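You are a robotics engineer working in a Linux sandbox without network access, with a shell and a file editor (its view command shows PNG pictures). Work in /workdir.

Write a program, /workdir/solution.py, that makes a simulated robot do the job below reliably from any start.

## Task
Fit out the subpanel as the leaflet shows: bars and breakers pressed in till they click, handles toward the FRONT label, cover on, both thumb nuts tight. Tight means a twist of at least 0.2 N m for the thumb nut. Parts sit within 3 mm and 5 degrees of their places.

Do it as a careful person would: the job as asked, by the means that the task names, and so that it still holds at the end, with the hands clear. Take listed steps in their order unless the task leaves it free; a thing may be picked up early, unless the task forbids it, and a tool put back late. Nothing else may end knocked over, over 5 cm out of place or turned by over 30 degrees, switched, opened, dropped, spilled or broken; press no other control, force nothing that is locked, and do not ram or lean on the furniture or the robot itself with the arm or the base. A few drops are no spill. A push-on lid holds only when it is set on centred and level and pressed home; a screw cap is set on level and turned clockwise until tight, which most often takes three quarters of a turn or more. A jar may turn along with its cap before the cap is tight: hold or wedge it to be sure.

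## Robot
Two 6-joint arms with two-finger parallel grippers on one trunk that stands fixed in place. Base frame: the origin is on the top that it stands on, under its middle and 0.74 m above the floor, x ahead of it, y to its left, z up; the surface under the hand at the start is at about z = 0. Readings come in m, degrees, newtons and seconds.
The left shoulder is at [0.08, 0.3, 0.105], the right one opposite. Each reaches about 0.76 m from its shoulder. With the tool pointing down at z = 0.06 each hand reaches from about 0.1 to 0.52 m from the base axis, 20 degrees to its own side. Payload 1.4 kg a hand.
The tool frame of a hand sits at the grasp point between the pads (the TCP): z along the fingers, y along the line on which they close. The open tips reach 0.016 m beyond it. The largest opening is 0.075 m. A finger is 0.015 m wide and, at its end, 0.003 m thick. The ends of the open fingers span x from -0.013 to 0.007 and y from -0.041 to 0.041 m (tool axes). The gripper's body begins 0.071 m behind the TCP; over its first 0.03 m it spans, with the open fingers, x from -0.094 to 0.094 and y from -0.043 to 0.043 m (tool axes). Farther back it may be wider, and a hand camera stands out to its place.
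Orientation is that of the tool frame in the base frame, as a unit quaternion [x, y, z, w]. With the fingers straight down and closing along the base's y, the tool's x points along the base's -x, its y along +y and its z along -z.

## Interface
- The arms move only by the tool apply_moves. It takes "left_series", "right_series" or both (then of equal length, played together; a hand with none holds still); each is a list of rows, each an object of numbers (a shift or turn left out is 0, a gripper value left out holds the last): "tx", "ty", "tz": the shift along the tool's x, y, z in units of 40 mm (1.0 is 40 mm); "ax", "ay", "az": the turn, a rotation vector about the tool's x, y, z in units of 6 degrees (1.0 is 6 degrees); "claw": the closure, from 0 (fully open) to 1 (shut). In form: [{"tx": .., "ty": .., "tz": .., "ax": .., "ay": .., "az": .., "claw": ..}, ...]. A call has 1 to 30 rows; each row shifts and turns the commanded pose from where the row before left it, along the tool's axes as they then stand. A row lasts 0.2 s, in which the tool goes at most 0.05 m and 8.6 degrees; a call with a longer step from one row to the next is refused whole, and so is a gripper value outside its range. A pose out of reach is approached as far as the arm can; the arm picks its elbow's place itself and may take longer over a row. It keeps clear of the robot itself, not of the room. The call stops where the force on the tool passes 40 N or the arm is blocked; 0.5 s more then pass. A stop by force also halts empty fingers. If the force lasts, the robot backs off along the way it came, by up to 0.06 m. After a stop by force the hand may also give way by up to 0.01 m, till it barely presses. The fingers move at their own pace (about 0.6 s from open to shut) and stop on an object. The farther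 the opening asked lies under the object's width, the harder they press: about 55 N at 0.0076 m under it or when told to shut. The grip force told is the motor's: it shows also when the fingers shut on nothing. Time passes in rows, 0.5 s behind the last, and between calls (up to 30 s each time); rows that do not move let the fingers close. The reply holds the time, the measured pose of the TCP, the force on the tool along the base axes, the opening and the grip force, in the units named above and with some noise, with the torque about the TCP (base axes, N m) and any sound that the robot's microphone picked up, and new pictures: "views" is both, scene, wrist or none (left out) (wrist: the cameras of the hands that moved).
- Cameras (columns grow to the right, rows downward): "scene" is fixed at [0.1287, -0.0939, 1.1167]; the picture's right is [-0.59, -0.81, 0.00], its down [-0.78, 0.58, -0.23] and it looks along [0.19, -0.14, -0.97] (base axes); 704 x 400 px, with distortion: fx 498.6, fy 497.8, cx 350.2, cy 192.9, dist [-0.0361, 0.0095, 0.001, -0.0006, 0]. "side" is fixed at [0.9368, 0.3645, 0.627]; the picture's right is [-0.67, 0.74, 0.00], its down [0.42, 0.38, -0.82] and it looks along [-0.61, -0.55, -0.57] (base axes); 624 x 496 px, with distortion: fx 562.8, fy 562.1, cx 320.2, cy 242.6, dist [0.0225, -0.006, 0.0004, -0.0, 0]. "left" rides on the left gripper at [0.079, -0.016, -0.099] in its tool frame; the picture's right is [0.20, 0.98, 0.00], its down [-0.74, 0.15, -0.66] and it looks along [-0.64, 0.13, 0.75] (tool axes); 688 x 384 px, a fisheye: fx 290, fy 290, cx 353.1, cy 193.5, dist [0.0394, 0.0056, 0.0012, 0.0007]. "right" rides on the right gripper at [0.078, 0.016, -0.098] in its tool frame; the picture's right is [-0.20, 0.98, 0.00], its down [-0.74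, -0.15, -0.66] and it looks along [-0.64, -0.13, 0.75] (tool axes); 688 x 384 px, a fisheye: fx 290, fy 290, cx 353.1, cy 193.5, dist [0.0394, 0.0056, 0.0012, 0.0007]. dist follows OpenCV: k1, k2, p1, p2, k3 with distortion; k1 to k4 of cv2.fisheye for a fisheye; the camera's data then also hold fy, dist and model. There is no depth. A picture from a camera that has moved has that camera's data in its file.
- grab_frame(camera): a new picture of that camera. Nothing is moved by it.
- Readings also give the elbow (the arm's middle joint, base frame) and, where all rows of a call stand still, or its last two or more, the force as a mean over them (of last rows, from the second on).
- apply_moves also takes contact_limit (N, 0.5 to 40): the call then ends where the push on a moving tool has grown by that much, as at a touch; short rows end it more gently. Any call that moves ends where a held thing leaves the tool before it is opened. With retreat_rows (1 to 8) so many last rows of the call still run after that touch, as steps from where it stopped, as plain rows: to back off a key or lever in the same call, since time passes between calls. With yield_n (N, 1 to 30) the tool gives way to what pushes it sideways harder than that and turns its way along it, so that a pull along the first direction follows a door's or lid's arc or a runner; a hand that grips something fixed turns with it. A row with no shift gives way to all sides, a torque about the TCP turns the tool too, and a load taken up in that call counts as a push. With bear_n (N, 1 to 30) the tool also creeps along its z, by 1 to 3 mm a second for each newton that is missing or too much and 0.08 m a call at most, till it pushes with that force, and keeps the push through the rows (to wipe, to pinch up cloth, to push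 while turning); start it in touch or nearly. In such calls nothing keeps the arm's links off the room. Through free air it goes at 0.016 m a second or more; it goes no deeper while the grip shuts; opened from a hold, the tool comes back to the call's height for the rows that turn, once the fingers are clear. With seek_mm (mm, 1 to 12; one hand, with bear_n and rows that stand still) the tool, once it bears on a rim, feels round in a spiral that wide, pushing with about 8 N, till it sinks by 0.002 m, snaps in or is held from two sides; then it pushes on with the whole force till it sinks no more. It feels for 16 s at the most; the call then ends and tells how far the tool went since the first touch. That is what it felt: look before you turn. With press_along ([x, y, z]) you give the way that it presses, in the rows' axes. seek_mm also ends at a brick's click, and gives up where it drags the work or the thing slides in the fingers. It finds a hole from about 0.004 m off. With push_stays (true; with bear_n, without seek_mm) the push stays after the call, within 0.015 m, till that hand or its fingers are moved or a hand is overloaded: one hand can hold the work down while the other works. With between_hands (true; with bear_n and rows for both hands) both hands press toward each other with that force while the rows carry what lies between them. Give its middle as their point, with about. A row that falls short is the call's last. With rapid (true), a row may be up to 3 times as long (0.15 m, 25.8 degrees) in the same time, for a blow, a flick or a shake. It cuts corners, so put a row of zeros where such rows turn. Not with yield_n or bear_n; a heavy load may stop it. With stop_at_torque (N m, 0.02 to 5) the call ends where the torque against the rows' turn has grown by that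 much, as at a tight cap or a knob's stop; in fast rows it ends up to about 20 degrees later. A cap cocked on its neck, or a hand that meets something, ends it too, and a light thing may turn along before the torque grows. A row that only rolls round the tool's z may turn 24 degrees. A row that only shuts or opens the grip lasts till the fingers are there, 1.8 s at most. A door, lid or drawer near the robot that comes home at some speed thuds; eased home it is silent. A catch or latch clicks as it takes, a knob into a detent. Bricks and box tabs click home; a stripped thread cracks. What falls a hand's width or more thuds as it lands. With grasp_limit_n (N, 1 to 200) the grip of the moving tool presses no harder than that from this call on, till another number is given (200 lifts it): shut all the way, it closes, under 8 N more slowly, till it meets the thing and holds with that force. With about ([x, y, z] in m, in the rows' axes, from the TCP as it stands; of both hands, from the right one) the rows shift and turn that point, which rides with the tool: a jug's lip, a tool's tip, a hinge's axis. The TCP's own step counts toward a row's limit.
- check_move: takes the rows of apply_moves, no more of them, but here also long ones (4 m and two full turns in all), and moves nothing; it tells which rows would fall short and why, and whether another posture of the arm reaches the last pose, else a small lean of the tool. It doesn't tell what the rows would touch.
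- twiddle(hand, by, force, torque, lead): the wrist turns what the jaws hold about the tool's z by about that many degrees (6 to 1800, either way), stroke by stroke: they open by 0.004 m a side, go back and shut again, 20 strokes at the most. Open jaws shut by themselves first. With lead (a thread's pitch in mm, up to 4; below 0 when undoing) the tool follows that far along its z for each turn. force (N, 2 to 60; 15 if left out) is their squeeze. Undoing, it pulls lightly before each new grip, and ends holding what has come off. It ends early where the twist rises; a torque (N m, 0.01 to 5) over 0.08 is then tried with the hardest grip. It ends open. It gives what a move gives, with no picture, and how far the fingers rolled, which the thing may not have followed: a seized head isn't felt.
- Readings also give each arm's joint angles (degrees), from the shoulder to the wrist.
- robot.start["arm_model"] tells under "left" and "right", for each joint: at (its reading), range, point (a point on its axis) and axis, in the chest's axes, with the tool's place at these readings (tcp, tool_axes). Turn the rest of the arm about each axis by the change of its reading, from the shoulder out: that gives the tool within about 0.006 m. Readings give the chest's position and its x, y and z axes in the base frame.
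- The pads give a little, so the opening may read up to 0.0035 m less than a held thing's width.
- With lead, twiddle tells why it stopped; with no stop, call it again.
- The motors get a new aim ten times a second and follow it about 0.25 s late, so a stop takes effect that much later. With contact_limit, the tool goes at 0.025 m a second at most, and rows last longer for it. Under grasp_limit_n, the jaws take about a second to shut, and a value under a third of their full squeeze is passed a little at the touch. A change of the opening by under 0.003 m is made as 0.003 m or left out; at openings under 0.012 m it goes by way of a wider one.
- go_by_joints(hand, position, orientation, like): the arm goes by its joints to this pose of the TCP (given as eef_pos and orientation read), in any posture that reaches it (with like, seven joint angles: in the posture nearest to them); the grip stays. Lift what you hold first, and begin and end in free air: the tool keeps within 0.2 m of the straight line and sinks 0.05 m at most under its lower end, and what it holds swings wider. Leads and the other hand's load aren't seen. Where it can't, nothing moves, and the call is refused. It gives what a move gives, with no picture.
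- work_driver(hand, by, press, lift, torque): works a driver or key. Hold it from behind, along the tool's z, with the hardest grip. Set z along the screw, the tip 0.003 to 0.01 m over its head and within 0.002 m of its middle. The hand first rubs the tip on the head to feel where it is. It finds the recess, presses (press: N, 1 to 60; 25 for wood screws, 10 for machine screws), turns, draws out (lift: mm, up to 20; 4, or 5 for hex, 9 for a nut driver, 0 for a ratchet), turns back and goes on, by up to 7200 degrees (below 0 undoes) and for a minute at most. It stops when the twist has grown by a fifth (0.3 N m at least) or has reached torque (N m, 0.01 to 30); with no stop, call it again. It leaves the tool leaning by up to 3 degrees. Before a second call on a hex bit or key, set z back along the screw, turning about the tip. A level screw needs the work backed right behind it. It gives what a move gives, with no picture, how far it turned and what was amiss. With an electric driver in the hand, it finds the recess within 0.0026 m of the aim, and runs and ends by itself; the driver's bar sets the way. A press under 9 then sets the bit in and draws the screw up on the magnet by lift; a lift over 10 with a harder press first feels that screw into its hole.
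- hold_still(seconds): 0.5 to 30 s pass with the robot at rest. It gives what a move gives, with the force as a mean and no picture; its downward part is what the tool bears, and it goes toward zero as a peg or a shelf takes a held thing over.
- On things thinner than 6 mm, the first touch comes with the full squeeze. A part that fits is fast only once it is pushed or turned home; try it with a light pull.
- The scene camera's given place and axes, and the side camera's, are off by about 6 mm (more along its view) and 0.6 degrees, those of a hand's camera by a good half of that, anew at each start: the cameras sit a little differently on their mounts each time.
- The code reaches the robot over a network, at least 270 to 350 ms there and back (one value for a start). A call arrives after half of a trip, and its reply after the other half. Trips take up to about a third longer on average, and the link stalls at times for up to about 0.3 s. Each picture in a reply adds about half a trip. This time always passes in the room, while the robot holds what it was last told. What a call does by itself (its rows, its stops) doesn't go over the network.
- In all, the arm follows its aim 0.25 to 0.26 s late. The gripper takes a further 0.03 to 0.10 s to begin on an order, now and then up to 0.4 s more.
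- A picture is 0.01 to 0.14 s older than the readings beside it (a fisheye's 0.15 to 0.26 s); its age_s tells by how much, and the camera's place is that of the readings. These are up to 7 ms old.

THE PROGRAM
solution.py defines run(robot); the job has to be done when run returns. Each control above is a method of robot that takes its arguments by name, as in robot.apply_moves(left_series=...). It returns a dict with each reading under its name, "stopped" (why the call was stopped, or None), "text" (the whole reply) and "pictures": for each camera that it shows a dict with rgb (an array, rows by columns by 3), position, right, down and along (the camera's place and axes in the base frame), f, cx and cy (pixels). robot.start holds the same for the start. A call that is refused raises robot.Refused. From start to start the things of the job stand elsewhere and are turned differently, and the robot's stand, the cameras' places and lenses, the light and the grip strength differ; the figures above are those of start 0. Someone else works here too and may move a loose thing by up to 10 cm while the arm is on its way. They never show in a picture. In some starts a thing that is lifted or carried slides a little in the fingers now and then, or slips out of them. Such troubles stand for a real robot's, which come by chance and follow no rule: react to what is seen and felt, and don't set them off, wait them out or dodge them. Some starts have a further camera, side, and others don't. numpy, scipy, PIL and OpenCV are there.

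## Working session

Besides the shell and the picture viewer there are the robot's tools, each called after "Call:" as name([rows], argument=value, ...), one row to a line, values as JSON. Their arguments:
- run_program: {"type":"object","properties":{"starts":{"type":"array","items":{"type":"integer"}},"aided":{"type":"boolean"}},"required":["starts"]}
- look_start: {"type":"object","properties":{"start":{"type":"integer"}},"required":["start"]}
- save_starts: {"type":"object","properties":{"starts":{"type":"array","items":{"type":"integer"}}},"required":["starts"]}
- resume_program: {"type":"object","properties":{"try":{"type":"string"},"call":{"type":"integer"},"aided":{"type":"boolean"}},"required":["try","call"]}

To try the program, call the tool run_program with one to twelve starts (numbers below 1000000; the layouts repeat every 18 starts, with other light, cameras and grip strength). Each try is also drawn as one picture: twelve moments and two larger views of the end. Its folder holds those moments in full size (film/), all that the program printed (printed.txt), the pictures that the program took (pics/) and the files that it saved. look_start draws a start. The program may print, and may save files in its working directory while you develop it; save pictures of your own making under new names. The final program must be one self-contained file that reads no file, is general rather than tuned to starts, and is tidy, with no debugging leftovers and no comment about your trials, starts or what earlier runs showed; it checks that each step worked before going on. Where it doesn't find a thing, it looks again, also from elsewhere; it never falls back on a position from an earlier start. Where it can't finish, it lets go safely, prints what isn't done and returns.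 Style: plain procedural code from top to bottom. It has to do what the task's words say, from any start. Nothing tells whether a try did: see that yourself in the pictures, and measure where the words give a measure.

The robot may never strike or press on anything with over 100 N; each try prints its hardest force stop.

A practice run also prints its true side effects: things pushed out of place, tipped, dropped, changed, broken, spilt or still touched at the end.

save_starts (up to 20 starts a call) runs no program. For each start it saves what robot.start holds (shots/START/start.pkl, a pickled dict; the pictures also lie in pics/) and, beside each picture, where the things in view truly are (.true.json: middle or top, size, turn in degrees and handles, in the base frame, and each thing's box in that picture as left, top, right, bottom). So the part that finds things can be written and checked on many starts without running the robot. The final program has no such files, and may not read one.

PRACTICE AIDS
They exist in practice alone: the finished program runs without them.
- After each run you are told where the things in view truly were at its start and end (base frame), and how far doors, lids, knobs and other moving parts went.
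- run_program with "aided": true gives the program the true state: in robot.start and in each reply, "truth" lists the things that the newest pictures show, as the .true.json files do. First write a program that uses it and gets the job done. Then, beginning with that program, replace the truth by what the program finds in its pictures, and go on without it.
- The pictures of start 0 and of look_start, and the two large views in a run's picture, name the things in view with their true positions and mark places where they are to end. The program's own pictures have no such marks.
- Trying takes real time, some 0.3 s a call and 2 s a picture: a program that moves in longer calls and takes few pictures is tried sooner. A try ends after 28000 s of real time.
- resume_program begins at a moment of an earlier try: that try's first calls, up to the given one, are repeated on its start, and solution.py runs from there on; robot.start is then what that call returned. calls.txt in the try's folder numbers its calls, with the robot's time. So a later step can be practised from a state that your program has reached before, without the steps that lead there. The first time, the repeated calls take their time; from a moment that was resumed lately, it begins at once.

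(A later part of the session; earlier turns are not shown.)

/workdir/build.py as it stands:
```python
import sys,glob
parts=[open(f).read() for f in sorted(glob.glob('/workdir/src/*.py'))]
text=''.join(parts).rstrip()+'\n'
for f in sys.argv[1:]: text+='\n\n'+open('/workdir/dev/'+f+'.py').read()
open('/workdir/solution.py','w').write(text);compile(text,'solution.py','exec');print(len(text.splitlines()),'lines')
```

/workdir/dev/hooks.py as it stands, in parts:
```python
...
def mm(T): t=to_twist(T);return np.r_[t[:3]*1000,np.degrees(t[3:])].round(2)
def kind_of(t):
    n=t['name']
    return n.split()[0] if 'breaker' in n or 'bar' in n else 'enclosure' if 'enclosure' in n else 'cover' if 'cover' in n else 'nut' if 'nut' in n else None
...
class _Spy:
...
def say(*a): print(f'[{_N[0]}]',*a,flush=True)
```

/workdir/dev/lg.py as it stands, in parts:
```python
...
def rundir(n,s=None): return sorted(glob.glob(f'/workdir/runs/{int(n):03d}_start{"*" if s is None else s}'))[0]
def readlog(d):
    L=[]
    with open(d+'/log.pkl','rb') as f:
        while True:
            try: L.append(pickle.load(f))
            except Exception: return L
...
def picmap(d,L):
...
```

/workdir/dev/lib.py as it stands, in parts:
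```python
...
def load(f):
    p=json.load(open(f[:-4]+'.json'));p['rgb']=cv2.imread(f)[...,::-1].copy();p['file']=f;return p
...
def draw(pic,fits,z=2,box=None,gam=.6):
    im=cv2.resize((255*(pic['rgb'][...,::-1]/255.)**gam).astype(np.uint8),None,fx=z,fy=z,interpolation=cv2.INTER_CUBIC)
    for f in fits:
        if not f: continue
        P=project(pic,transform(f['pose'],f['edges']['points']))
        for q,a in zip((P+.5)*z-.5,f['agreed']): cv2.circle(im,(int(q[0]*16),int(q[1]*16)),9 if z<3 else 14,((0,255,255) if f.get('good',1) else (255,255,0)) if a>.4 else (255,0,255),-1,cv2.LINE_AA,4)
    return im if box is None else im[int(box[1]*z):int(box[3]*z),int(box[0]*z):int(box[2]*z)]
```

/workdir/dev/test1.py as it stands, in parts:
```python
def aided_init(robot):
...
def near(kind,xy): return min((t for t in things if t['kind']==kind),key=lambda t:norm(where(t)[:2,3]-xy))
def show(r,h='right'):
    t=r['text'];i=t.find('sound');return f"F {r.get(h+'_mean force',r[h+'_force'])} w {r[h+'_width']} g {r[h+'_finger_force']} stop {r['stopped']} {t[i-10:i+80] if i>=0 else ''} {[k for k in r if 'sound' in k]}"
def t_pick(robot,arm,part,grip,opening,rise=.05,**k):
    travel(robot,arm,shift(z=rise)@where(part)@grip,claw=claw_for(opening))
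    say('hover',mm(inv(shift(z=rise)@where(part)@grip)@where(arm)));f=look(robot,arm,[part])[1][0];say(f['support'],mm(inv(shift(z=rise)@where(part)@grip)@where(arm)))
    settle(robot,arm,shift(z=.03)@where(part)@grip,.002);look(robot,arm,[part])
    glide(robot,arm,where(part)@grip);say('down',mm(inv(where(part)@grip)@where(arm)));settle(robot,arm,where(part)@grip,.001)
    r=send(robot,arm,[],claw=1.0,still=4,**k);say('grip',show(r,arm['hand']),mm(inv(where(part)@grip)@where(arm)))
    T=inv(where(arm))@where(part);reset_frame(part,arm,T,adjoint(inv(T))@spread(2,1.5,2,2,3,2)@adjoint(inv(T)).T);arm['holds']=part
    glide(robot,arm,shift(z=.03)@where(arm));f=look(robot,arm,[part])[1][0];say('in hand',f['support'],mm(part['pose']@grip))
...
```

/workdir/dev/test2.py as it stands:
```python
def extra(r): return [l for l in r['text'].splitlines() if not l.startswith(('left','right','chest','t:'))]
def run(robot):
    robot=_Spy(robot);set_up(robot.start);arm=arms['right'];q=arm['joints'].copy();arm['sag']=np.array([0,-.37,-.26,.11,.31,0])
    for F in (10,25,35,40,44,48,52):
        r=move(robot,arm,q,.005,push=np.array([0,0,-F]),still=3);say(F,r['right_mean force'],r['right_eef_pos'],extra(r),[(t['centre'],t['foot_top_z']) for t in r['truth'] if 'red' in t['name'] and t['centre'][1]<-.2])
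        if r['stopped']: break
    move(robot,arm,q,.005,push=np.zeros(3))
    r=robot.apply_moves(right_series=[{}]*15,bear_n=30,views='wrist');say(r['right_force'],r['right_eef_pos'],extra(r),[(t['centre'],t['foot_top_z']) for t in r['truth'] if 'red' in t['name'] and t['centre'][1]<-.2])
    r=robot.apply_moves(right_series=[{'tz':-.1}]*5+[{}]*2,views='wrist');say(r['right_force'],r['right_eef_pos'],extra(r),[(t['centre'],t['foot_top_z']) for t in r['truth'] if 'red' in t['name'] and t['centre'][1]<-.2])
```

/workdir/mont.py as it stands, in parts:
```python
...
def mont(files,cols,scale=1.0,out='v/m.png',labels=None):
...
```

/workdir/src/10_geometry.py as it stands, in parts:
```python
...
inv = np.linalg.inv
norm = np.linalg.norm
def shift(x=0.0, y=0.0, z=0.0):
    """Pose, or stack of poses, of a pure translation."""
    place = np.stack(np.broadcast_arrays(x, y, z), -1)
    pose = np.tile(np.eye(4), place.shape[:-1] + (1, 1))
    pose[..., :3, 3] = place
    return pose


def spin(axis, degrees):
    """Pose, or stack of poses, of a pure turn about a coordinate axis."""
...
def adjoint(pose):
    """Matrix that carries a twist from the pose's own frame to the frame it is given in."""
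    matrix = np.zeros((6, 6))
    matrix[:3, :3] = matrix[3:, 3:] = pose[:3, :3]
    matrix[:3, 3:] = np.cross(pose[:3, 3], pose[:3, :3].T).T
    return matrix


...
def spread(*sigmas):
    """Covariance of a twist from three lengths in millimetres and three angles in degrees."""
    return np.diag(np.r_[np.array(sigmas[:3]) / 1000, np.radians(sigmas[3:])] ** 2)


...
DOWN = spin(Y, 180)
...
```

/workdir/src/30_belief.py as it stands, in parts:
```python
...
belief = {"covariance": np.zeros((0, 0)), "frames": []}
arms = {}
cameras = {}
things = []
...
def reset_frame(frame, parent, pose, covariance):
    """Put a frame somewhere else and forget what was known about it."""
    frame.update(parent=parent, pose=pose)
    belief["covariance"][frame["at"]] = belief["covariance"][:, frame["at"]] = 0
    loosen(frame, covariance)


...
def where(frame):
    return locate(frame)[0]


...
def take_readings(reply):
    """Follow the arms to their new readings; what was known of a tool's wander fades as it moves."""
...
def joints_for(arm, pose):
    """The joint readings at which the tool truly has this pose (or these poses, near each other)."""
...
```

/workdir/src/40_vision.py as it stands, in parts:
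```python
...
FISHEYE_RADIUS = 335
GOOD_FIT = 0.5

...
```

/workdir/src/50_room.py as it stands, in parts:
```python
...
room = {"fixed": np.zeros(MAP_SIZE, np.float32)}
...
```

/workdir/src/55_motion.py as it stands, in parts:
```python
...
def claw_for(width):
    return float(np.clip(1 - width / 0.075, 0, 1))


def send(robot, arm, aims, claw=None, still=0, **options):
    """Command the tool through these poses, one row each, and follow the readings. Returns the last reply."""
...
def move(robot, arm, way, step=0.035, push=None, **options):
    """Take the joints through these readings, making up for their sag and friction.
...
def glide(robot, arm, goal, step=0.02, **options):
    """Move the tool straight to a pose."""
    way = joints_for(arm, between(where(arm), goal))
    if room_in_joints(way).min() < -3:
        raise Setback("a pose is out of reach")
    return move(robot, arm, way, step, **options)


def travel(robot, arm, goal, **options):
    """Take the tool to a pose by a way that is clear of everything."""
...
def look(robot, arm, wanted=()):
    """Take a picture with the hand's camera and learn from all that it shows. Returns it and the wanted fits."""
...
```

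```bash
cd /workdir; cat > /tmp/a.py <<'E'
exec(open('/workdir/dev/lg.py').read().split("if __name__")[0])
L=readlog(rundir(8))
seen=set()
for e in L:
    if e[0]=='call':
        r=e[4]
        for l in r['text'].splitlines():
            k=l.split(':')[0][:40]
            if k not in seen: seen.add(k);print(e[1],l[:200])
for e in L:
    if e[0]=='call' and e[1]>28:
        r=e[4];t=[(t['centre'],t['foot_top_z']) for t in r['truth'] if 'red' in t['name'] and t['centre'][1]<-.2]
        print(e[1],len(e[3].get('right_series',[])),r['right_eef_pos'],r.get('right_mean force',r['right_force']),r['right_width'],t)
E
python /tmp/a.py; ls runs/008_start0
```

```text
1 t: 2.6
1 left_eef_pos: [0.3974, 0.2952, 0.1312]
1 left_orientation: [0.0, 1.0, -0.004, -0.005]
1 left_force: [0.6, 0.4, -0.6]
1 left_wrist_torque: [-0.01, -0.02, -0.01]
1 left_width: 0.075
1 left_finger_force: 0.1
1 left_joint angles: [0.5, 25.4, 0.0, 72.2, 83.0, 89.6, 0.5]
1 left_elbow: [0.193, 0.2989, 0.3439]
1 right_eef_pos: [0.2531, -0.3297, 0.1481]
1 right_orientation: [-0.003, 1.0, 0.001, -0.009]
1 right_force: [1.2, -0.1, 0.4]
1 right_wrist_torque: [0.0, 0.0, 0.02]
1 right_width: 0.075
1 right_finger_force: 0.1
1 right_joint angles: [-7.1, -6.1, 0.0, 105.3, 81.8, 90.0, -7.4]
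1 right_elbow: [0.052, -0.2992, 0.3679]
1 right joints allow a turn about the tool's z of: [130.0, -120.0]
1 chest position: [0.0001, -0.0001, 0.1049]
1 chest axes: [[1.0, 0.0, 0.0], [0.0, 1.0, 0.0], [0.0, 0.0, 1.0]]
2 left_mean force: [-0.05, -0.13, 0.32]
2 right_mean force: [0.49, -0.1, 0.18]
29 1 [0.2935, -0.288, 0.0858] [1.9, 0.2, -0.5] 0.0434 [([0.293, -0.291, 0.064], [0.031, 0.097])]
30 1 [0.2945, -0.2873, 0.0872] [-1.2, 0.1, -1.2] 0.0434 [([0.294, -0.29, 0.065], [0.032, 0.098])]
31 1 [0.2949, -0.2877, 0.0871] [0.7, -0.1, -0.9] 0.0434 [([0.295, -0.29, 0.065], [0.032, 0.098])]
32 1 [0.2937, -0.2876, 0.0842] [0.4, -0.4, -1.1] 0.0434 [([0.293, -0.29, 0.062], [0.029, 0.095])]
33 1 [0.2937, -0.2876, 0.0842] [0.35, -0.39, -0.94] 0.0434 [([0.293, -0.29, 0.062], [0.029, 0.095])]
34 1 [0.2962, -0.2878, 0.0874] [-2.5, 0.2, -3.1] 0.0434 [([0.296, -0.29, 0.065], [0.032, 0.099])]
35 1 [0.2952, -0.2876, 0.0868] [2.0, -0.2, -1.6] 0.0434 [([0.295, -0.29, 0.065], [0.032, 0.098])]
36 1 [0.2937, -0.2875, 0.0859] [-0.1, -0.2, -0.4] 0.0434 [([0.293, -0.29, 0.064], [0.031, 0.097])]
37 1 [0.2929, -0.2876, 0.0856] [-1.8, 0.7, -1.7] 0.0434 [([0.293, -0.29, 0.064], [0.03, 0.097])]
38 1 [0.2948, -0.2871, 0.0862] [-1.4, -0.2, -1.0] 0.0434 [([0.294, -0.29, 0.064], [0.031, 0.097])]
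39 1 [0.2948, -0.2872, 0.0862] [-0.92, 0.03, -1.36] 0.0434 [([0.294, -0.29, 0.064], [0.031, 0.097])]
40 6 [0.2939, -0.2879, 0.0777] [0.12, 0.29, -0.19] 0.0434 [([0.293, -0.29, 0.056], [0.022, 0.089])]
41 3 [0.2945, -0.288, 0.0755] [1.35, -0.18, -0.82] 0.0434 [([0.294, -0.29, 0.054], [0.02, 0.087])]
42 4 [0.2942, -0.288, 0.0729] [-0.45, 0.3, -0.65] 0.0434 [([0.294, -0.29, 0.051], [0.018, 0.084])]
43 3 [0.2942, -0.2882, 0.0698] [-0.01, 0.1, -0.09] 0.0434 [([0.294, -0.291, 0.048], [0.014, 0.081])]
44 3 [0.2938, -0.2883, 0.0667] [0.25, 0.17, -0.2] 0.0434 [([0.294, -0.291, 0.045], [0.011, 0.078])]
45 4 [0.2939, -0.2892, 0.0651] [0.27, -0.24, 3.79] 0.0434 [([0.294, -0.291, 0.043], [0.01, 0.077])]
46 3 [0.2939, -0.2899, 0.0649] [0.13, 0.42, 4.93] 0.0434 [([0.294, -0.291, 0.043], [0.01, 0.077])]
47 4 [0.2937, -0.2894, 0.0647] [-1.95, -0.26, 8.89] 0.0434 [([0.294, -0.291, 0.043], [0.01, 0.076])]
48 4 [0.2933, -0.2891, 0.0646] [-0.47, -0.98, 14.69] 0.0434 [([0.293, -0.291, 0.043], [0.01, 0.076])]
49 4 [0.2932, -0.2894, 0.0645] [-0.98, -0.2, 19.08] 0.0434 [([0.293, -0.291, 0.043], [0.01, 0.076])]
50 4 [0.2929, -0.2901, 0.0631] [0.28, 0.58, 23.11] 0.0434 [([0.293, -0.291, 0.043], [0.01, 0.076])]
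51 4 [0.2918, -0.2903, 0.0616] [-1.14, -0.08, 25.16] 0.0434 [([0.293, -0.291, 0.043], [0.01, 0.076])]
52 1 [0.2918, -0.2903, 0.0616] [-1.44, -0.09, 25.13] 0.0434 [([0.293, -0.291, 0.043], [0.01, 0.076])]
53 2 [0.294, -0.2883, 0.0649] [-0.1, -1.3, 1.7] 0.0434 [([0.293, -0.291, 0.043], [0.01, 0.076])]
54 1 [0.2941, -0.2884, 0.0649] [-1.07, -0.63, 1.26] 0.0434 [([0.294, -0.291, 0.043], [0.01, 0.076])]
55 3 [0.2944, -0.288, 0.0649] [-1.18, -0.43, 0.48] 0.0564 [([0.293, -0.291, 0.043], [0.01, 0.076])]
56 4 [0.2957, -0.2877, 0.108] [0.0, 0.0, -1.3] 0.0564 [([0.293, -0.291, 0.043], [0.01, 0.076])]
57 1 [0.2958, -0.2877, 0.108] [-0.22, 0.23, -0.76] 0.0564 [([0.293, -0.291, 0.043], [0.01, 0.076])]
calls.txt
film
film.png
log.pkl
pics
printed.txt
solution.py
```

```bash
cd /workdir; sed -i 's/^GOOD_FIT = 0.5/GOOD_FIT = 0.42/' src/40_vision.py; python - <<'E'
s=open('/workdir/dev/test1.py').read()
i=s.index('def t_pick')
open('/workdir/dev/aided.py','w').write(s[:i]+'''
def extra(r): return [l for l in r['text'].splitlines() if not l.startswith(('left','right','chest','t:'))]
def tru(r,part):
    p=where(part)[:3,3];T=[t for t in r.get('truth',[]) if kind_of(t)==part['kind']]
    if not T: return None
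    t=min(T,key=lambda t:norm(np.array(t['centre'][:2])-p[:2]));return t['centre'],t['yaw'],t['tilt'],t['foot_top_z']
def checkpoint(name):
    _pk.dump((belief,arms,cameras,things,room),open(f'cp_{name}_{_N[0]}.pkl','wb'));say('checkpoint',name)
def restore(robot,f):
    b,a,c,t,r=_pk.load(open(f,'rb'));belief.update(b);arms.update(a);cameras.update(c);things[:]=t;room.update(r);take_readings(robot.start)
''')
E
cat > dev/test3.py <<'E'
NO=np.zeros(3)
def t_pick(robot,arm,part,grip,opening,rise=.05,**k):
    g=lambda h:shift(z=h)@where(part)@grip
    travel(robot,arm,g(rise),claw=claw_for(opening));look(robot,arm,[part])
    glide(robot,arm,g(.025));f=look(robot,arm,[part])[1][0];say('hover',f['support'],mm(inv(g(.025))@where(arm)))
    glide(robot,arm,g(.008));say('near',mm(inv(g(.008))@where(arm)))
    glide(robot,arm,g(0),push=NO,step=.005);say('down',mm(inv(g(0))@where(arm)))
    r=send(robot,arm,[],claw=1.0,still=4,**k);say('grip',show(r,arm['hand']),mm(inv(g(0))@where(arm)))
    T=inv(where(arm))@where(part);reset_frame(part,arm,T,adjoint(inv(T))@spread(2,1.5,2,2,3,2)@adjoint(inv(T)).T);arm['holds']=part
    glide(robot,arm,shift(z=.03)@where(arm));f=look(robot,arm,[part])[1][0];say('in hand',f['support'],mm(part['pose']@grip))
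def t_insert(robot,arm,part,E,seat,rises,forces,name):
    g=lambda h:where(E)@shift(z=h)@seat@inv(part['pose']);off=lambda:mm(inv(where(E)@seat)@where(part))
    travel(robot,arm,g(rises[0]));look(robot,arm,[part,E])
    for h in rises[1:]:
        glide(robot,arm,g(h),step=.008);a=off();f=look(robot,arm,[part,E])[1];say('h',h,a,off(),[x and round(x['support'],2) for x in f],tru(arm['reply'],part))
    checkpoint(name)
    r=glide(robot,arm,g(0),step=.004,push=NO,still=2);say('in',off(),show(r),extra(r),tru(r,part))
    for F in forces:
        r=move(robot,arm,joints_for(arm,g(0)),.005,push=np.array([0,0,-F]),still=2);say('F',F,off(),show(r),extra(r),tru(r,part))
        if r['stopped'] or extra(r): break
    move(robot,arm,joints_for(arm,g(0)),push=NO);look(robot,arm,[part,E]);say('unloaded',off())
    r=move(robot,arm,joints_for(arm,g(.002)),push=np.array([0,0,4.]),still=2);say('pull',off(),show(r),extra(r),tru(r,part))
    r=move(robot,arm,joints_for(arm,g(0)),push=np.array([0,0,-15.]),still=2);say('again',off(),show(r),extra(r),tru(r,part))
    move(robot,arm,joints_for(arm,g(0)),push=NO)
def t_release(robot,arm,part,E,opening,rise=.04):
    send(robot,arm,[],claw=claw_for(opening),still=3);reset_frame(part,E,inv(where(E))@where(part),spread(2,2,2,2,2,2));arm['holds']=None
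    glide(robot,arm,shift(z=rise)@where(arm));f=look(robot,arm,[part,E])[1];say('released',mm(part['pose']),[x and round(x['support'],2) for x in f])
def run(robot):
    robot=_Spy(robot);aided_init(robot);arm=arms['right'];E=near('enclosure',(0,0))
    for p,a in (((.25,-.33,.15),0),((.3,-.25,.15),70),((.3,-.3,.14),-60)):
        travel(robot,arm,shift(*p)@spin(Z,a)@DOWN);look(robot,arm)
    part=near('silver',(0,0));grip=shift(z=.006+.0156)@spin(Z,90)@DOWN
    grip=shift(z=.006+.0156)@DOWN
    t_pick(robot,arm,part,grip,.03,.05)
    t_insert(robot,arm,part,E,shift(.03,.062,.032),(.04,.025,.015,.008),(5,10,20,30,38),'bar')
    t_release(robot,arm,part,E,.018)
    for xy,kind,slot,yaw in (((.265,-.4),'red',10,0),((.399,-.538),'blue',11,0)):
        part=near(kind,xy);grip=shift(z=.0425+.0156)@spin(Z,yaw)@DOWN;seat=shift((slot-5.5)*.0254,0,.0105)
        t_pick(robot,arm,part,grip,.06)
        t_insert(robot,arm,part,E,seat,(.085,.07,.045,.02) if slot==11 else (.07,.045,.03,.018),(5,10,20,30,38),kind)
        t_release(robot,arm,part,E,.056)
E
python build.py hooks aided test3
```

```text
1016 lines
```

Call:
run_program(starts=[0], aided=true)

```text
start 0: the program ran to its end; ended at 164 s after 95 calls; force stops 0; side effects: none; picture: runs/010_start0/film.png
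truly, at the start (base frame, m): subpanel enclosure middle [0.296, -0.202, 0.033], turned -91.0 degrees; panel cover middle [0.497, -0.205, 0.01], turned -91.0 degrees; brass ground bar middle [0.475, 0.025, 0.008], turned -100.0 degrees; silver neutral bar middle [0.452, -0.455, 0.008], turned -91.0 degrees; green double breaker middle [0.382, -0.442, 0.033], turned -79.0 degrees; red twenty amp breaker middle [0.292, 0.017, 0.012], turned -106.0 degrees; red twenty amp breaker middle [0.265, -0.4, 0.033], turned -90.0 degrees; blue fifteen amp breaker middle [0.162, 0.014, 0.033], turned -103.0 degrees; yellow twenty five amp breaker middle [0.398, 0.004, 0.033], turned -93.0 degrees; blue fifteen amp breaker middle [0.277, -0.454, 0.012], turned -112.0 degrees; blue fifteen amp breaker middle [0.283, 0.158, 0.012], turned 73.0 degrees; red twenty amp breaker middle [0.38, 0.052, 0.033], turned -90.0 degrees; yellow twenty five amp breaker middle [0.188, -0.499, 0.033], turned -102.0 degrees; red twenty amp breaker middle [0.435, 0.167, 0.012], turned 139.0 degrees; blue fifteen amp breaker middle [0.399, -0.538, 0.033], turned -76.0 degrees; thumb nut middle [0.543, 0.07, 0.008], turned -67.0 degrees
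truly, at the end (base frame, m): subpanel enclosure middle [0.296, -0.202, 0.033], turned -91.0 degrees; panel cover middle [0.497, -0.205, 0.01], turned -91.0 degrees; brass ground bar middle [0.475, 0.025, 0.008], turned -100.0 degrees; silver neutral bar middle [0.36, -0.232, 0.043], turned -92.0 degrees; green double breaker middle [0.382, -0.442, 0.033], turned -79.0 degrees; red twenty amp breaker middle [0.292, 0.017, 0.012], turned -106.0 degrees; red twenty amp breaker middle [0.293, -0.317, 0.043], turned -91.0 degrees; blue fifteen amp breaker middle [0.162, 0.014, 0.033], turned -103.0 degrees; yellow twenty five amp breaker middle [0.398, 0.004, 0.033], turned -93.0 degrees; blue fifteen amp breaker middle [0.277, -0.454, 0.012], turned -112.0 degrees; blue fifteen amp breaker middle [0.283, 0.158, 0.012], turned 73.0 degrees; red twenty amp breaker middle [0.38, 0.052, 0.033], turned -90.0 degrees; yellow twenty five amp breaker middle [0.188, -0.499, 0.033], turned -102.0 degrees; red twenty amp breaker middle [0.435, 0.167, 0.012], turned 139.0 degrees; blue fifteen amp breaker middle [0.293, -0.342, 0.043], turned -91.0 degrees; thumb nut middle [0.543, 0.07, 0.008], turned -67.0 degrees
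4 g 54.9 stop None  [] ['heard: snap'] ([0.293, -0.317, 0.043], -91.0, 0, [0.01, 0.076])
[60] unloaded [ 0.28 -0.18  0.92  0.13  0.18 -0.14]
[61] pull [-0.02 -1.04  1.21 -0.12  0.27 -0.19] F [-2.06, 1.35, -7.52] w 0.0434 g 55.2 stop None  [] [] ([0.293, -0.317, 0.043], -91.0, 0, [0.01, 0.076])
[62] again [ 1.16 -0.78  0.07 -0.23  0.01 -0.21] F [-1.09, -0.69, 16.51] w 0.0434 g 54.8 stop None  [] [] ([0.293, -0.317, 0.043], -91.0, 0, [0.01, 0.076])
[66] released [114.27   0.7   12.11   0.89   0.28   0.22] [np.float64(0.8), np.float64(0.56)]
[70] hover 0.9310841014701005 [ 2.34 -2.68  2.52  0.16  0.29 -0.09]
[71] near [ 1.7  -2.58  2.95  0.51  0.39  0.01]
[72] down [ 0.23 -0.49 -0.29  0.14  0.29 -0.08]
[73] grip F [1.01, -1.47, 3.97] w 0.0434 g 54.9 stop None  [] [-0.09 -0.37 -0.31  0.09  0.16 -0.  ]
[75] in hand 0.9540296918366613 [ 0.56 -0.33  0.46 -0.32  0.4   0.46]
[79] h 0.07 [-0.05 -2.01 67.31 -0.69 -0.71 -0.18] [-0.28 -1.73 66.84 -0.68 -0.88 -0.01] [np.float64(0.75), np.float64(0.53)] ([0.292, -0.341, 0.109], -91.0, 2, [0.075, 0.143])
[81] h 0.045 [ 1.76 -0.28 43.09 -0.5  -0.37 -0.09] [ 2.02 -1.15 42.83 -0.59 -0.29 -0.14] [np.float64(0.84), np.float64(0.55)] ([0.292, -0.343, 0.085], -92.0, 1, [0.052, 0.119])
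[83] h 0.02 [ 1.39  0.81 19.04 -0.04 -0.14  0.21] [ 1.49  0.6  19.04 -0.06 -0.16  0.2 ] [np.float64(0.74), np.float64(0.57)] ([0.294, -0.343, 0.061], -91.0, 1, [0.028, 0.095])
[83] checkpoint blue
[84] in [0.12 0.38 1.65 0.07 0.1  0.23] F [-0.09, -0.62, 2.99] w 0.0434 g 54.9 stop None  [] [] ([0.293, -0.342, 0.044], -91.0, 0, [0.011, 0.077])
[85] F 5 [0.55 0.2  1.6  0.03 0.02 0.14] F [0.18, 0.4, 5.4] w 0.0434 g 55.1 stop None  [] [] ([0.293, -0.342, 0.044], -91.0, 0, [0.011, 0.077])
[86] F 10 [ 0.76  0.03  1.27 -0.09 -0.02 -0.04] F [-1.42, -0.22, 10.47] w 0.0434 g 55.0 stop None  [] [] ([0.293, -0.342, 0.044], -91.0, 0, [0.011, 0.077])
[87] F 20 [ 1.44 -0.59 -0.04 -0.07  0.02  0.15] F [0.46, -0.56, 18.73] w 0.0434 g 55.1 stop None  [] ['heard: snap'] ([0.293, -0.342, 0.043], -91.0, 0, [0.01, 0.076])
[89] unloaded [ 0.68 -0.3   0.58  0.22  0.28  0.11]
[90] pull [ 0.36 -0.99  1.12 -0.02  0.32  0.17] F [-3.72, -1.45, -7.2] w 0.0434 g 55.0 stop None  [] [] ([0.293, -0.342, 0.043], -91.0, 0, [0.01, 0.076])
[91] again [ 1.59 -0.97 -0.14 -0.18  0.05  0.15] F [-3.39, -1.43, 15.71] w 0.0434 g 55.0 stop None  [] [] ([0.293, -0.342, 0.043], -91.0, 0, [0.01, 0.076])
[95] released [140.43  -0.46  11.45  -0.18  -0.12   0.19] [np.float64(0.77), np.float64(0.56)]
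```

```bash
cd /workdir; sed 's/np.float64//g' runs/010_start0/printed.txt | cut -c1-210 | head -42
```

```text
[10] hover 0.28621176571864076 [ 0.15 -0.26  4.89  0.39  0.11  0.11]
[11] near [ 0.23 -0.21 -1.07  0.13 -0.01  0.09]
[12] down [ 0.3  -0.08  1.69 -0.18 -0.14  0.13]
[13] grip F [-1.36, 0.86, 0.78] w 0.009 g 55.1 stop None  [] [ 0.58 -0.38  2.13 -0.07 -0.06  0.14]
[15] in hand 0.3742714876526871 [-0.58  0.39 -2.13  0.07  0.06 -0.14]
[19] h 0.025 [ 0.22  1.27 26.12  0.51 -0.42  0.02] [ 0.53  1.11 25.82  0.74 -0.36  0.05] [(0.69), (0.52)] ([0.359, -0.234, 0.063], -91.0, 1, [0.055, 0.071])
[21] h 0.015 [ 0.55  1.24 15.4  -0.14 -0.13 -0.04] [ 1.25  0.83 15.05 -0.1  -0.19 -0.09] [(0.54), (0.43)] ([0.358, -0.235, 0.053], -92.0, 2, [0.044, 0.061])
[23] h 0.008 [ 0.55 -0.42  7.59  0.1   0.07 -0.1 ] [ 0.64 -0.7   7.18 -0.05  0.06 -0.08] [(0.42), (0.39)] ([0.357, -0.234, 0.045], -92.0, 2, [0.036, 0.054])
[23] checkpoint bar
[24] in [ 0.64 -0.8   5.32  0.01  0.07 -0.08] F [0.53, -0.24, 6.04] w 0.009 g 55.4 stop None  [] [] ([0.357, -0.234, 0.043], -92.0, 2, [0.035, 0.052])
[25] F 5 [ 1.29 -0.87  5.03  0.07 -0.12 -0.09] F [0.18, 0.04, 10.66] w 0.009 g 54.8 stop None  [] [] ([0.357, -0.234, 0.043], -92.0, 2, [0.035, 0.052])
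[26] F 10 [ 1.58 -0.81  3.88 -0.06 -0.39 -0.01] F [-0.66, -0.68, 14.64] w 0.009 g 55.1 stop None  [] [] ([0.356, -0.234, 0.042], -92.0, 2, [0.035, 0.05])
[27] F 20 [ 1.82 -1.36  3.07 -0.08 -0.49 -0.04] F [-1.06, -0.82, 24.37] w 0.009 g 55.2 stop None  [] [] ([0.356, -0.234, 0.042], -92.0, 2, [0.035, 0.05])
[28] F 30 [ 2.37 -4.04 -1.02 -0.98 -0.69 -0.05] F [-1.2, -0.85, 32.06] w 0.009 g 55.1 stop None  [] [] ([0.356, -0.234, 0.042], -92.0, 2, [0.035, 0.05])
[29] F 38 [ 2.77 -4.16 -1.35 -0.87 -0.81 -0.05] F [-0.81, -0.69, 37.26] w 0.009 g 55.3 stop None  [] [] ([0.356, -0.234, 0.042], -92.0, 1, [0.035, 0.05])
[31] unloaded [ 0.06 -0.1   4.61  0.53  0.01 -0.05]
[32] pull [-4.11  3.16 10.31  0.92  1.22 -0.05] F [-1.78, 0.16, -0.59] w 0.009 g 54.7 stop None  [] [] ([0.361, -0.23, 0.048], -92.0, 2, [0.04, 0.057])
[33] again [-0.5   2.48  3.67  0.44  0.05 -0.08] F [-0.2, -0.09, 18.67] w 0.009 g 55.3 stop None  [] [] ([0.36, -0.232, 0.043], -92.0, 1, [0.035, 0.05])
[37] released [24.35 65.83 41.63  2.59  3.55  0.13] [(0.62), (0.44)]
[41] hover 0.8328254799187534 [ 1.77  0.17  0.65 -0.51  0.1   0.05]
[42] near [ 0.19 -0.08 -0.46  0.19  0.26  0.12]
[43] down [ 0.04  0.11  0.07 -0.19  0.04 -0.24]
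[44] grip F [0.14, 0.49, 1.83] w 0.0434 g 54.8 stop None  [] [-0.05  0.26  0.09 -0.25  0.09 -0.25]
[46] in hand 0.9222232475700072 [-0.6  -0.28  0.13  0.11  0.19  0.2 ]
[50] h 0.045 [-0.   -1.23 45.8   0.07 -0.1   0.24] [ 0.12 -1.57 45.57 -0.07 -0.01  0.3 ] [(0.74), (0.56)] ([0.292, -0.316, 0.088], -91.0, 1, [0.055, 0.121])
[52] h 0.03 [-0.1   0.83 29.87 -0.04 -0.02 -0.13] [-0.61  0.65 29.5   0.01  0.08 -0.08] [(0.76), (0.59)] ([0.294, -0.315, 0.072], -91.0, 0, [0.039, 0.105])
[54] h 0.018 [-0.38  0.16 16.68  0.09 -0.05 -0.09] [-0.88 -0.06 16.73  0.1  -0.09 -0.09] [(0.74), (0.61)] ([0.294, -0.315, 0.059], -91.0, 1, [0.026, 0.092])
[54] checkpoint red
[55] in [-0.57  0.38  1.78  0.02 -0.07  0.1 ] F [0.66, -0.28, 2.09] w 0.0434 g 54.9 stop None  [] [] ([0.294, -0.316, 0.044], -91.0, 1, [0.011, 0.078])
[56] F 5 [ 0.26  0.02  1.75  0.   -0.17  0.19] F [-0.06, -0.01, 5.6] w 0.0434 g 54.8 stop None  [] [] ([0.294, -0.316, 0.044], -91.0, 1, [0.011, 0.077])
[57] F 10 [ 0.66 -0.04  1.52 -0.09 -0.16 -0.14] F [-0.27, -0.17, 10.72] w 0.0434 g 54.9 stop None  [] [] ([0.294, -0.316, 0.044], -91.0, 0, [0.011, 0.077])
[58] F 20 [ 1.31 -0.76 -0.2  -0.28 -0.08 -0.13] F [-1.08, -0.56, 20.17] w 0.0434 g 54.9 stop None  [] ['heard: snap'] ([0.293, -0.317, 0.043], -91.0, 0, [0.01, 0.076])
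[60] unloaded [ 0.28 -0.18  0.92  0.13  0.18 -0.14]
[61] pull [-0.02 -1.04  1.21 -0.12  0.27 -0.19] F [-2.06, 1.35, -7.52] w 0.0434 g 55.2 stop None  [] [] ([0.293, -0.317, 0.043], -91.0, 0, [0.01, 0.076])
[62] again [ 1.16 -0.78  0.07 -0.23  0.01 -0.21] F [-1.09, -0.69, 16.51] w 0.0434 g 54.8 stop None  [] [] ([0.293, -0.317, 0.043], -91.0, 0, [0.01, 0.076])
[66] released [114.27   0.7   12.11   0.89   0.28   0.22] [(0.8), (0.56)]
[70] hover 0.9310841014701005 [ 2.34 -2.68  2.52  0.16  0.29 -0.09]
[71] near [ 1.7  -2.58  2.95  0.51  0.39  0.01]
[72] down [ 0.23 -0.49 -0.29  0.14  0.29 -0.08]
[73] grip F [1.01, -1.47, 3.97] w 0.0434 g 54.9 stop None  [] [-0.09 -0.37 -0.31  0.09  0.16 -0.  ]
[75] in hand 0.9540296918366613 [ 0.56 -0.33  0.46 -0.32  0.4   0.46]
[79] h 0.07 [-0.05 -2.01 67.31 -0.69 -0.71 -0.18] [-0.28 -1.73 66.84 -0.68 -0.88 -0.01] [(0.75), (0.53)] ([0.292, -0.341, 0.109], -91.0, 2, [0.075, 0.143])
```

```bash
cd /workdir; cat > /tmp/a.py <<'E'
exec(open('/workdir/dev/lg.py').read().split("if __name__")[0])
d=rundir(10);L=readlog(d);M=picmap(d,L)
ims=[]
for c in (10,21):
    p=load(M[c]['right']);fits=[e[4] for e in L if e[0]=='fit' and e[1]==c]
    ims+= [draw(p,[],4,[230,110,450,290]),draw(p,fits,4,[230,110,450,290])]
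mont(ims,2,1,'v/m1.png')
E
python /tmp/a.py
```

```text
(no output)
```

View /workdir/v/m1.png

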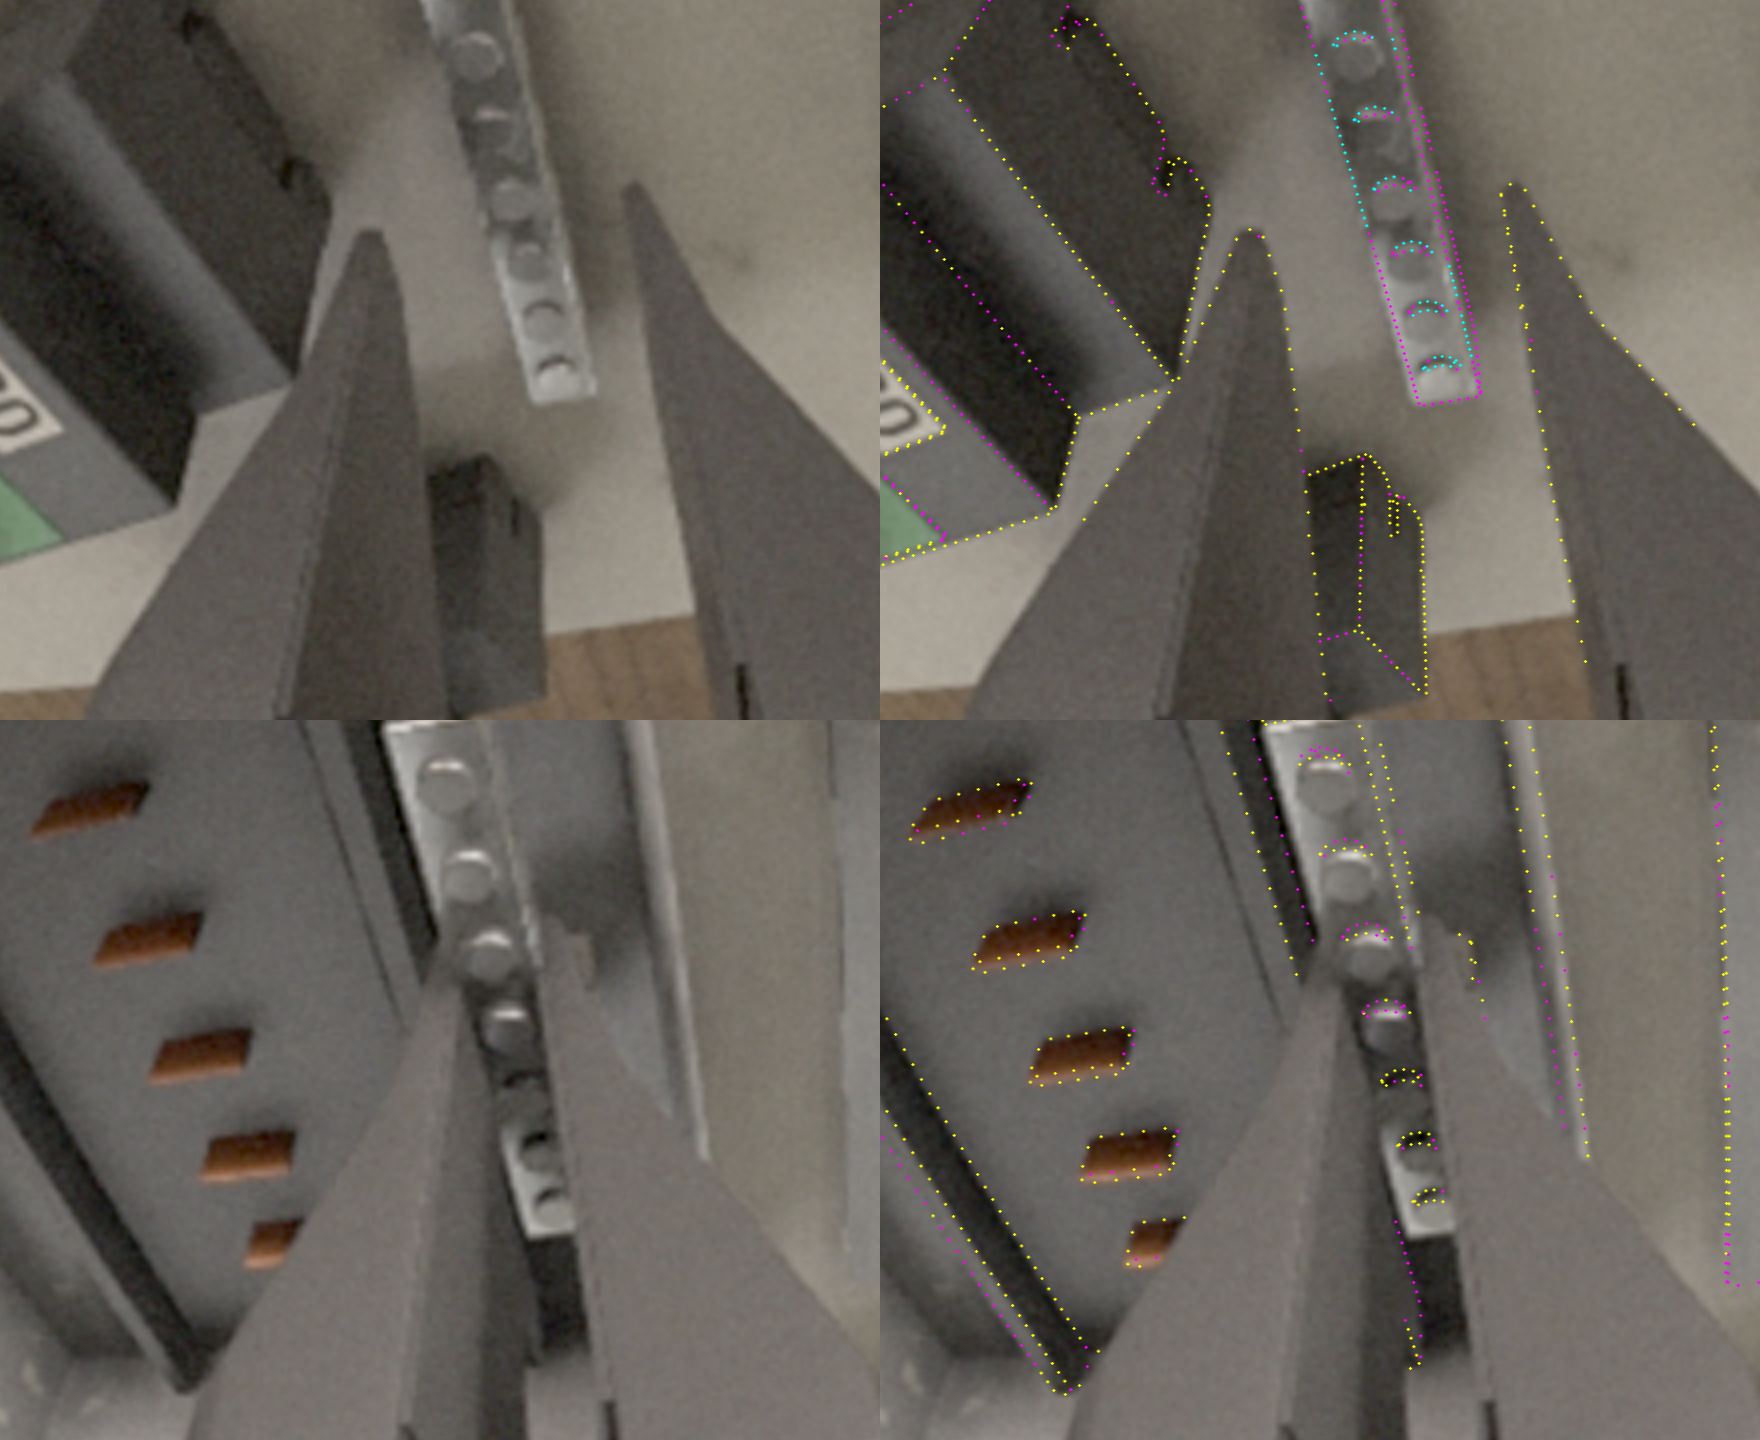

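```bash
cd /workdir; cat > dev/test4.py <<'E'
NO=np.zeros(3)
def run(robot):
    robot=_Spy(robot);restore(robot,'/workdir/runs/010_start0/cp_bar_23.pkl');arm=arms['right'];E=near('enclosure',(0,0));part=arm['holds']
    seat=shift(.03,.062,.0327);g=lambda h:where(E)@shift(z=h)@seat@inv(part['pose']);off=lambda:mm(inv(where(E)@seat)@where(part))
    r=glide(robot,arm,g(0.003),step=.004,push=NO,still=2);say('in',off(),show(r),extra(r),tru(r,part))
    t=r['t'];r=robot.apply_moves(right_series=[{}]*3,bear_n=25,seek_mm=3);take_readings(r);say(r['t']-t,off(),show(r),extra(r),tru(r,part));print(r['text'][-700:])
    r=robot.apply_moves(right_series=[{}]*3);take_readings(r);say(r['t']-t,off(),show(r),extra(r),tru(r,part))
    r=robot.apply_moves(right_series=[{}]*10,bear_n=30);take_readings(r);say(r['t']-t,off(),show(r),extra(r),tru(r,part))
    r=robot.apply_moves(right_series=[{'tz':-.05}]*3+[{}]*2);take_readings(r);say(r['t']-t,off(),show(r),extra(r),tru(r,part))
E
python build.py hooks aided test4
```

```text
984 lines
```

Call:
resume_program(try="010_start0", call=23, aided=true)

```text
start 0: the program ran to its end; ended at 68 s after 5 calls; force stops 0; side effects: sub neutral is still touched; picture: runs/011_start0/film.png
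truly, at the start (base frame, m): subpanel enclosure middle [0.296, -0.202, 0.033], turned -91.0 degrees; panel cover middle [0.497, -0.205, 0.01], turned -91.0 degrees; brass ground bar middle [0.475, 0.025, 0.008], turned -100.0 degrees; silver neutral bar middle [0.452, -0.455, 0.008], turned -91.0 degrees; green double breaker middle [0.382, -0.442, 0.033], turned -79.0 degrees; red twenty amp breaker middle [0.292, 0.017, 0.012], turned -106.0 degrees; red twenty amp breaker middle [0.265, -0.4, 0.033], turned -90.0 degrees; blue fifteen amp breaker middle [0.162, 0.014, 0.033], turned -103.0 degrees; yellow twenty five amp breaker middle [0.398, 0.004, 0.033], turned -93.0 degrees; blue fifteen amp breaker middle [0.277, -0.454, 0.012], turned -112.0 degrees; blue fifteen amp breaker middle [0.283, 0.158, 0.012], turned 73.0 degrees; red twenty amp breaker middle [0.38, 0.052, 0.033], turned -90.0 degrees; yellow twenty five amp breaker middle [0.188, -0.499, 0.033], turned -102.0 degrees; red twenty amp breaker middle [0.435, 0.167, 0.012], turned 139.0 degrees; blue fifteen amp breaker middle [0.399, -0.538, 0.033], turned -76.0 degrees; thumb nut middle [0.543, 0.07, 0.008], turned -67.0 degrees
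truly, at the end (base frame, m): subpanel enclosure middle [0.296, -0.202, 0.033], turned -91.0 degrees; panel cover middle [0.497, -0.205, 0.01], turned -91.0 degrees; brass ground bar middle [0.475, 0.025, 0.008], turned -100.0 degrees; silver neutral bar middle [0.357, -0.233, 0.041], turned -92.0 degrees; green double breaker middle [0.382, -0.442, 0.033], turned -79.0 degrees; red twenty amp breaker middle [0.292, 0.017, 0.012], turned -106.0 degrees; red twenty amp breaker middle [0.265, -0.4, 0.033], turned -90.0 degrees; blue fifteen amp breaker middle [0.162, 0.014, 0.033], turned -103.0 degrees; yellow twenty five amp breaker middle [0.398, 0.004, 0.033], turned -93.0 degrees; blue fifteen amp breaker middle [0.277, -0.454, 0.012], turned -112.0 degrees; blue fifteen amp breaker middle [0.283, 0.158, 0.012], turned 73.0 degrees; red twenty amp breaker middle [0.38, 0.052, 0.033], turned -90.0 degrees; yellow twenty five amp breaker middle [0.188, -0.499, 0.033], turned -102.0 degrees; red twenty amp breaker middle [0.435, 0.167, 0.012], turned 139.0 degrees; blue fifteen amp breaker middle [0.399, -0.538, 0.033], turned -76.0 degrees; thumb nut middle [0.543, 0.07, 0.008], turned -67.0 degrees
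[1] in [ 0.68 -0.55  4.96  0.02  0.06 -0.08] F [0.15, -0.4, 3.89] w 0.009 g 54.8 stop None  [] [] ([0.357, -0.234, 0.043], -92.0, 2, [0.035, 0.052])
[2] 17.5 [-0.13 -0.76  4.    0.78 -0.27 -0.08] F [-0.55, -0.69, 8.58] w 0.009 g 54.3 stop None  [] ['the right tool went since the first touch: [-0.0001, 0.0002, -0.0004]'] ([0.357, -0.234, 0.043], -92.0, 1, [0.035, 0.051])
: 0.1
left_joint angles: [0.5, 25.4, 0.0, 72.2, 83.0, 89.6, 0.6]
left_elbow: [0.193, 0.2989, 0.3439]
right_eef_pos: [0.3569, -0.2335, 0.0514]
right_orientation: [0.718, 0.695, -0.021, -0.029]
right_force: [-2.0, -2.0, 8.4]
right_mean force: [-0.55, -0.69, 8.58]
right_wrist_torque: [-0.31, -0.02, -0.04]
right_width: 0.009
right_finger_force: 54.3
right_joint angles: [3.8, 11.4, 0.0, 109.2, 63.4, 89.0, 95.6]
right_elbow: [0.132, -0.295, 0.3639]
right joints allow a turn about the tool's z of: [20.0, -220.0]
the right tool went since the first touch: [-0.0001, 0.0002, -0.0004]
chest position: [0.0001, -0.0001, 0.1049]
chest axes: [[1.0, 0.0, 0.0001], [0.0, 1.0, -0.0001], [-0.0001, 0.0001, 1.0]]
[3] 18.9 [-0.22 -0.77  4.    0.78 -0.27 -0.07] F [-2.0, -1.79, 7.57] w 0.009 g 55.0 stop None  [] [] ([0.357, -0.234, 0.043], -92.0, 1, [0.035, 0.051])
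[4] 21.799999999999997 [-0.53 -1.27 -2.13  2.   -0.06 -0.23] F [-1.77, -3.11, 22.72] w 0.009 g 54.5 stop None  [] [] ([0.357, -0.233, 0.041], -92.0, 4, [0.03, 0.051])
[5] 23.700000000000003 [-0.9  -0.71  0.05  2.37  0.07 -0.29] F [-3.93, -3.5, 22.88] w 0.009 g 54.7 stop None  [] [] ([0.357, -0.233, 0.041], -92.0, 4, [0.03, 0.051])
```

```bash
cd /workdir; cat exp/geo8.py | cut -c1-220; cat > /tmp/a.py <<'E'
exec(open('/workdir/dev/lg.py').read().split("if __name__")[0])
d=rundir(10);L=readlog(d);M=picmap(d,L);print(sorted(M))
ims=[]
for c in (37,66):
    p=load(M[c]['right']);fits=[e[4] for e in L if e[0]=='fit' and e[1]==c]
    ims+= [draw(p,fits,2.6,[20,0,688,384])]
mont(ims,1,1,'v/m1.png')
E
python /tmp/a.py
```

```text
exec(open('/workdir/exp/parts.py').read())
V=pickle.load(open('exp/vb.pkl','rb'))
def bundle2(shape,G,free,views,reaches,prior=3.0,mask=finger_mask):
    G=dict(G)
    for reach in reaches:
        D=[]
        for pic,C,T,hand,arg in views:
            sh=lambda g:shape(g,arg)
            S=mask(pic,edge_samples(pic,C,[(sh(G),T)],0,gap=2),hand);off,wt=match(pic,S,reach);q=S['p']+S['n']*off[:,None];wt=wt*np.where(S['differ'],1,.3)
            X0=positions(sh,G,S);dX=[positions(sh,{**G,k:G[k]+1},S)-X0 for k in free];D.append((S,q,wt,X0,np.array(dX)))
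        x=np.zeros(len(free)+6*len(views));n=len(free)
        for it in range(5):
            Hs=np.eye(len(x))*1e-3;Hs[:n,:n]+=np.eye(n)/prior**2;b=np.zeros(len(x));b[:n]=x[:n]/prior**2;E=[]
            for i,((pic,C,T,hand,_),(S,q,wt,X0,dX)) in enumerate(zip(views,D)):
                ix=np.r_[np.arange(n),n+6*i+np.arange(6)]
                f=lambda y:((proj(pic,tf(inv(nudge(C,y[n:]*1e-3))@T,X0+np.tensordot(y[:n],dX,1)))-q)*S['n']).sum(1)
                r=f(x[ix]);J=np.array([(f(x[ix]+e*.1)-r)/.1 for e in np.eye(len(ix))]).T
                w=wt/(1+(r/(reach/3))**2);Hs[np.ix_(ix,ix)]+=J.T@(J*w[:,None]);b[ix]+=J.T@(r*w);E.append(np.median(np.abs(r[wt>.3])))
            x-=np.linalg.solve(Hs,b)
        for j,k in enumerate(free): G[k]=round(float(G[k]+x[j]),2)
        for i,v in enumerate(views): v[1]=nudge(v[1],x[n+6*i:n+6*i+6]*1e-3)
    print(G,np.round(E,2));return G,D
if __name__=='__main__':
    views=[[load(V[i][0]),V[i][3],V[i][4],V[i][1],V[i][2]] for i in (0,1,2,3,4,5,6,7,8,9,12,13,15,16,17,18,20,21,22,25,27)]

    G,D=bundle2(breaker,GB,[k for k in GB if k not in("l","sh")],views,(3,2,2,1.5,1.5))
    pickle.dump(G,open('exp/GB.pkl','wb'))
    mont([tile(views[i][0],D[i][0],D[i][2],375) for i in (2,3,4,7,9,10,13,14,15,16,18,20)],4,1,'v/m1.png')
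[0, 2, 4, 6, 8, 10, 15, 17, 19, 21, 23, 31, 37, 39, 41, 46, 48, 50, 52, 54, 60, 66, 68, 70, 75, 77, 79, 81, 83, 89, 95]
```

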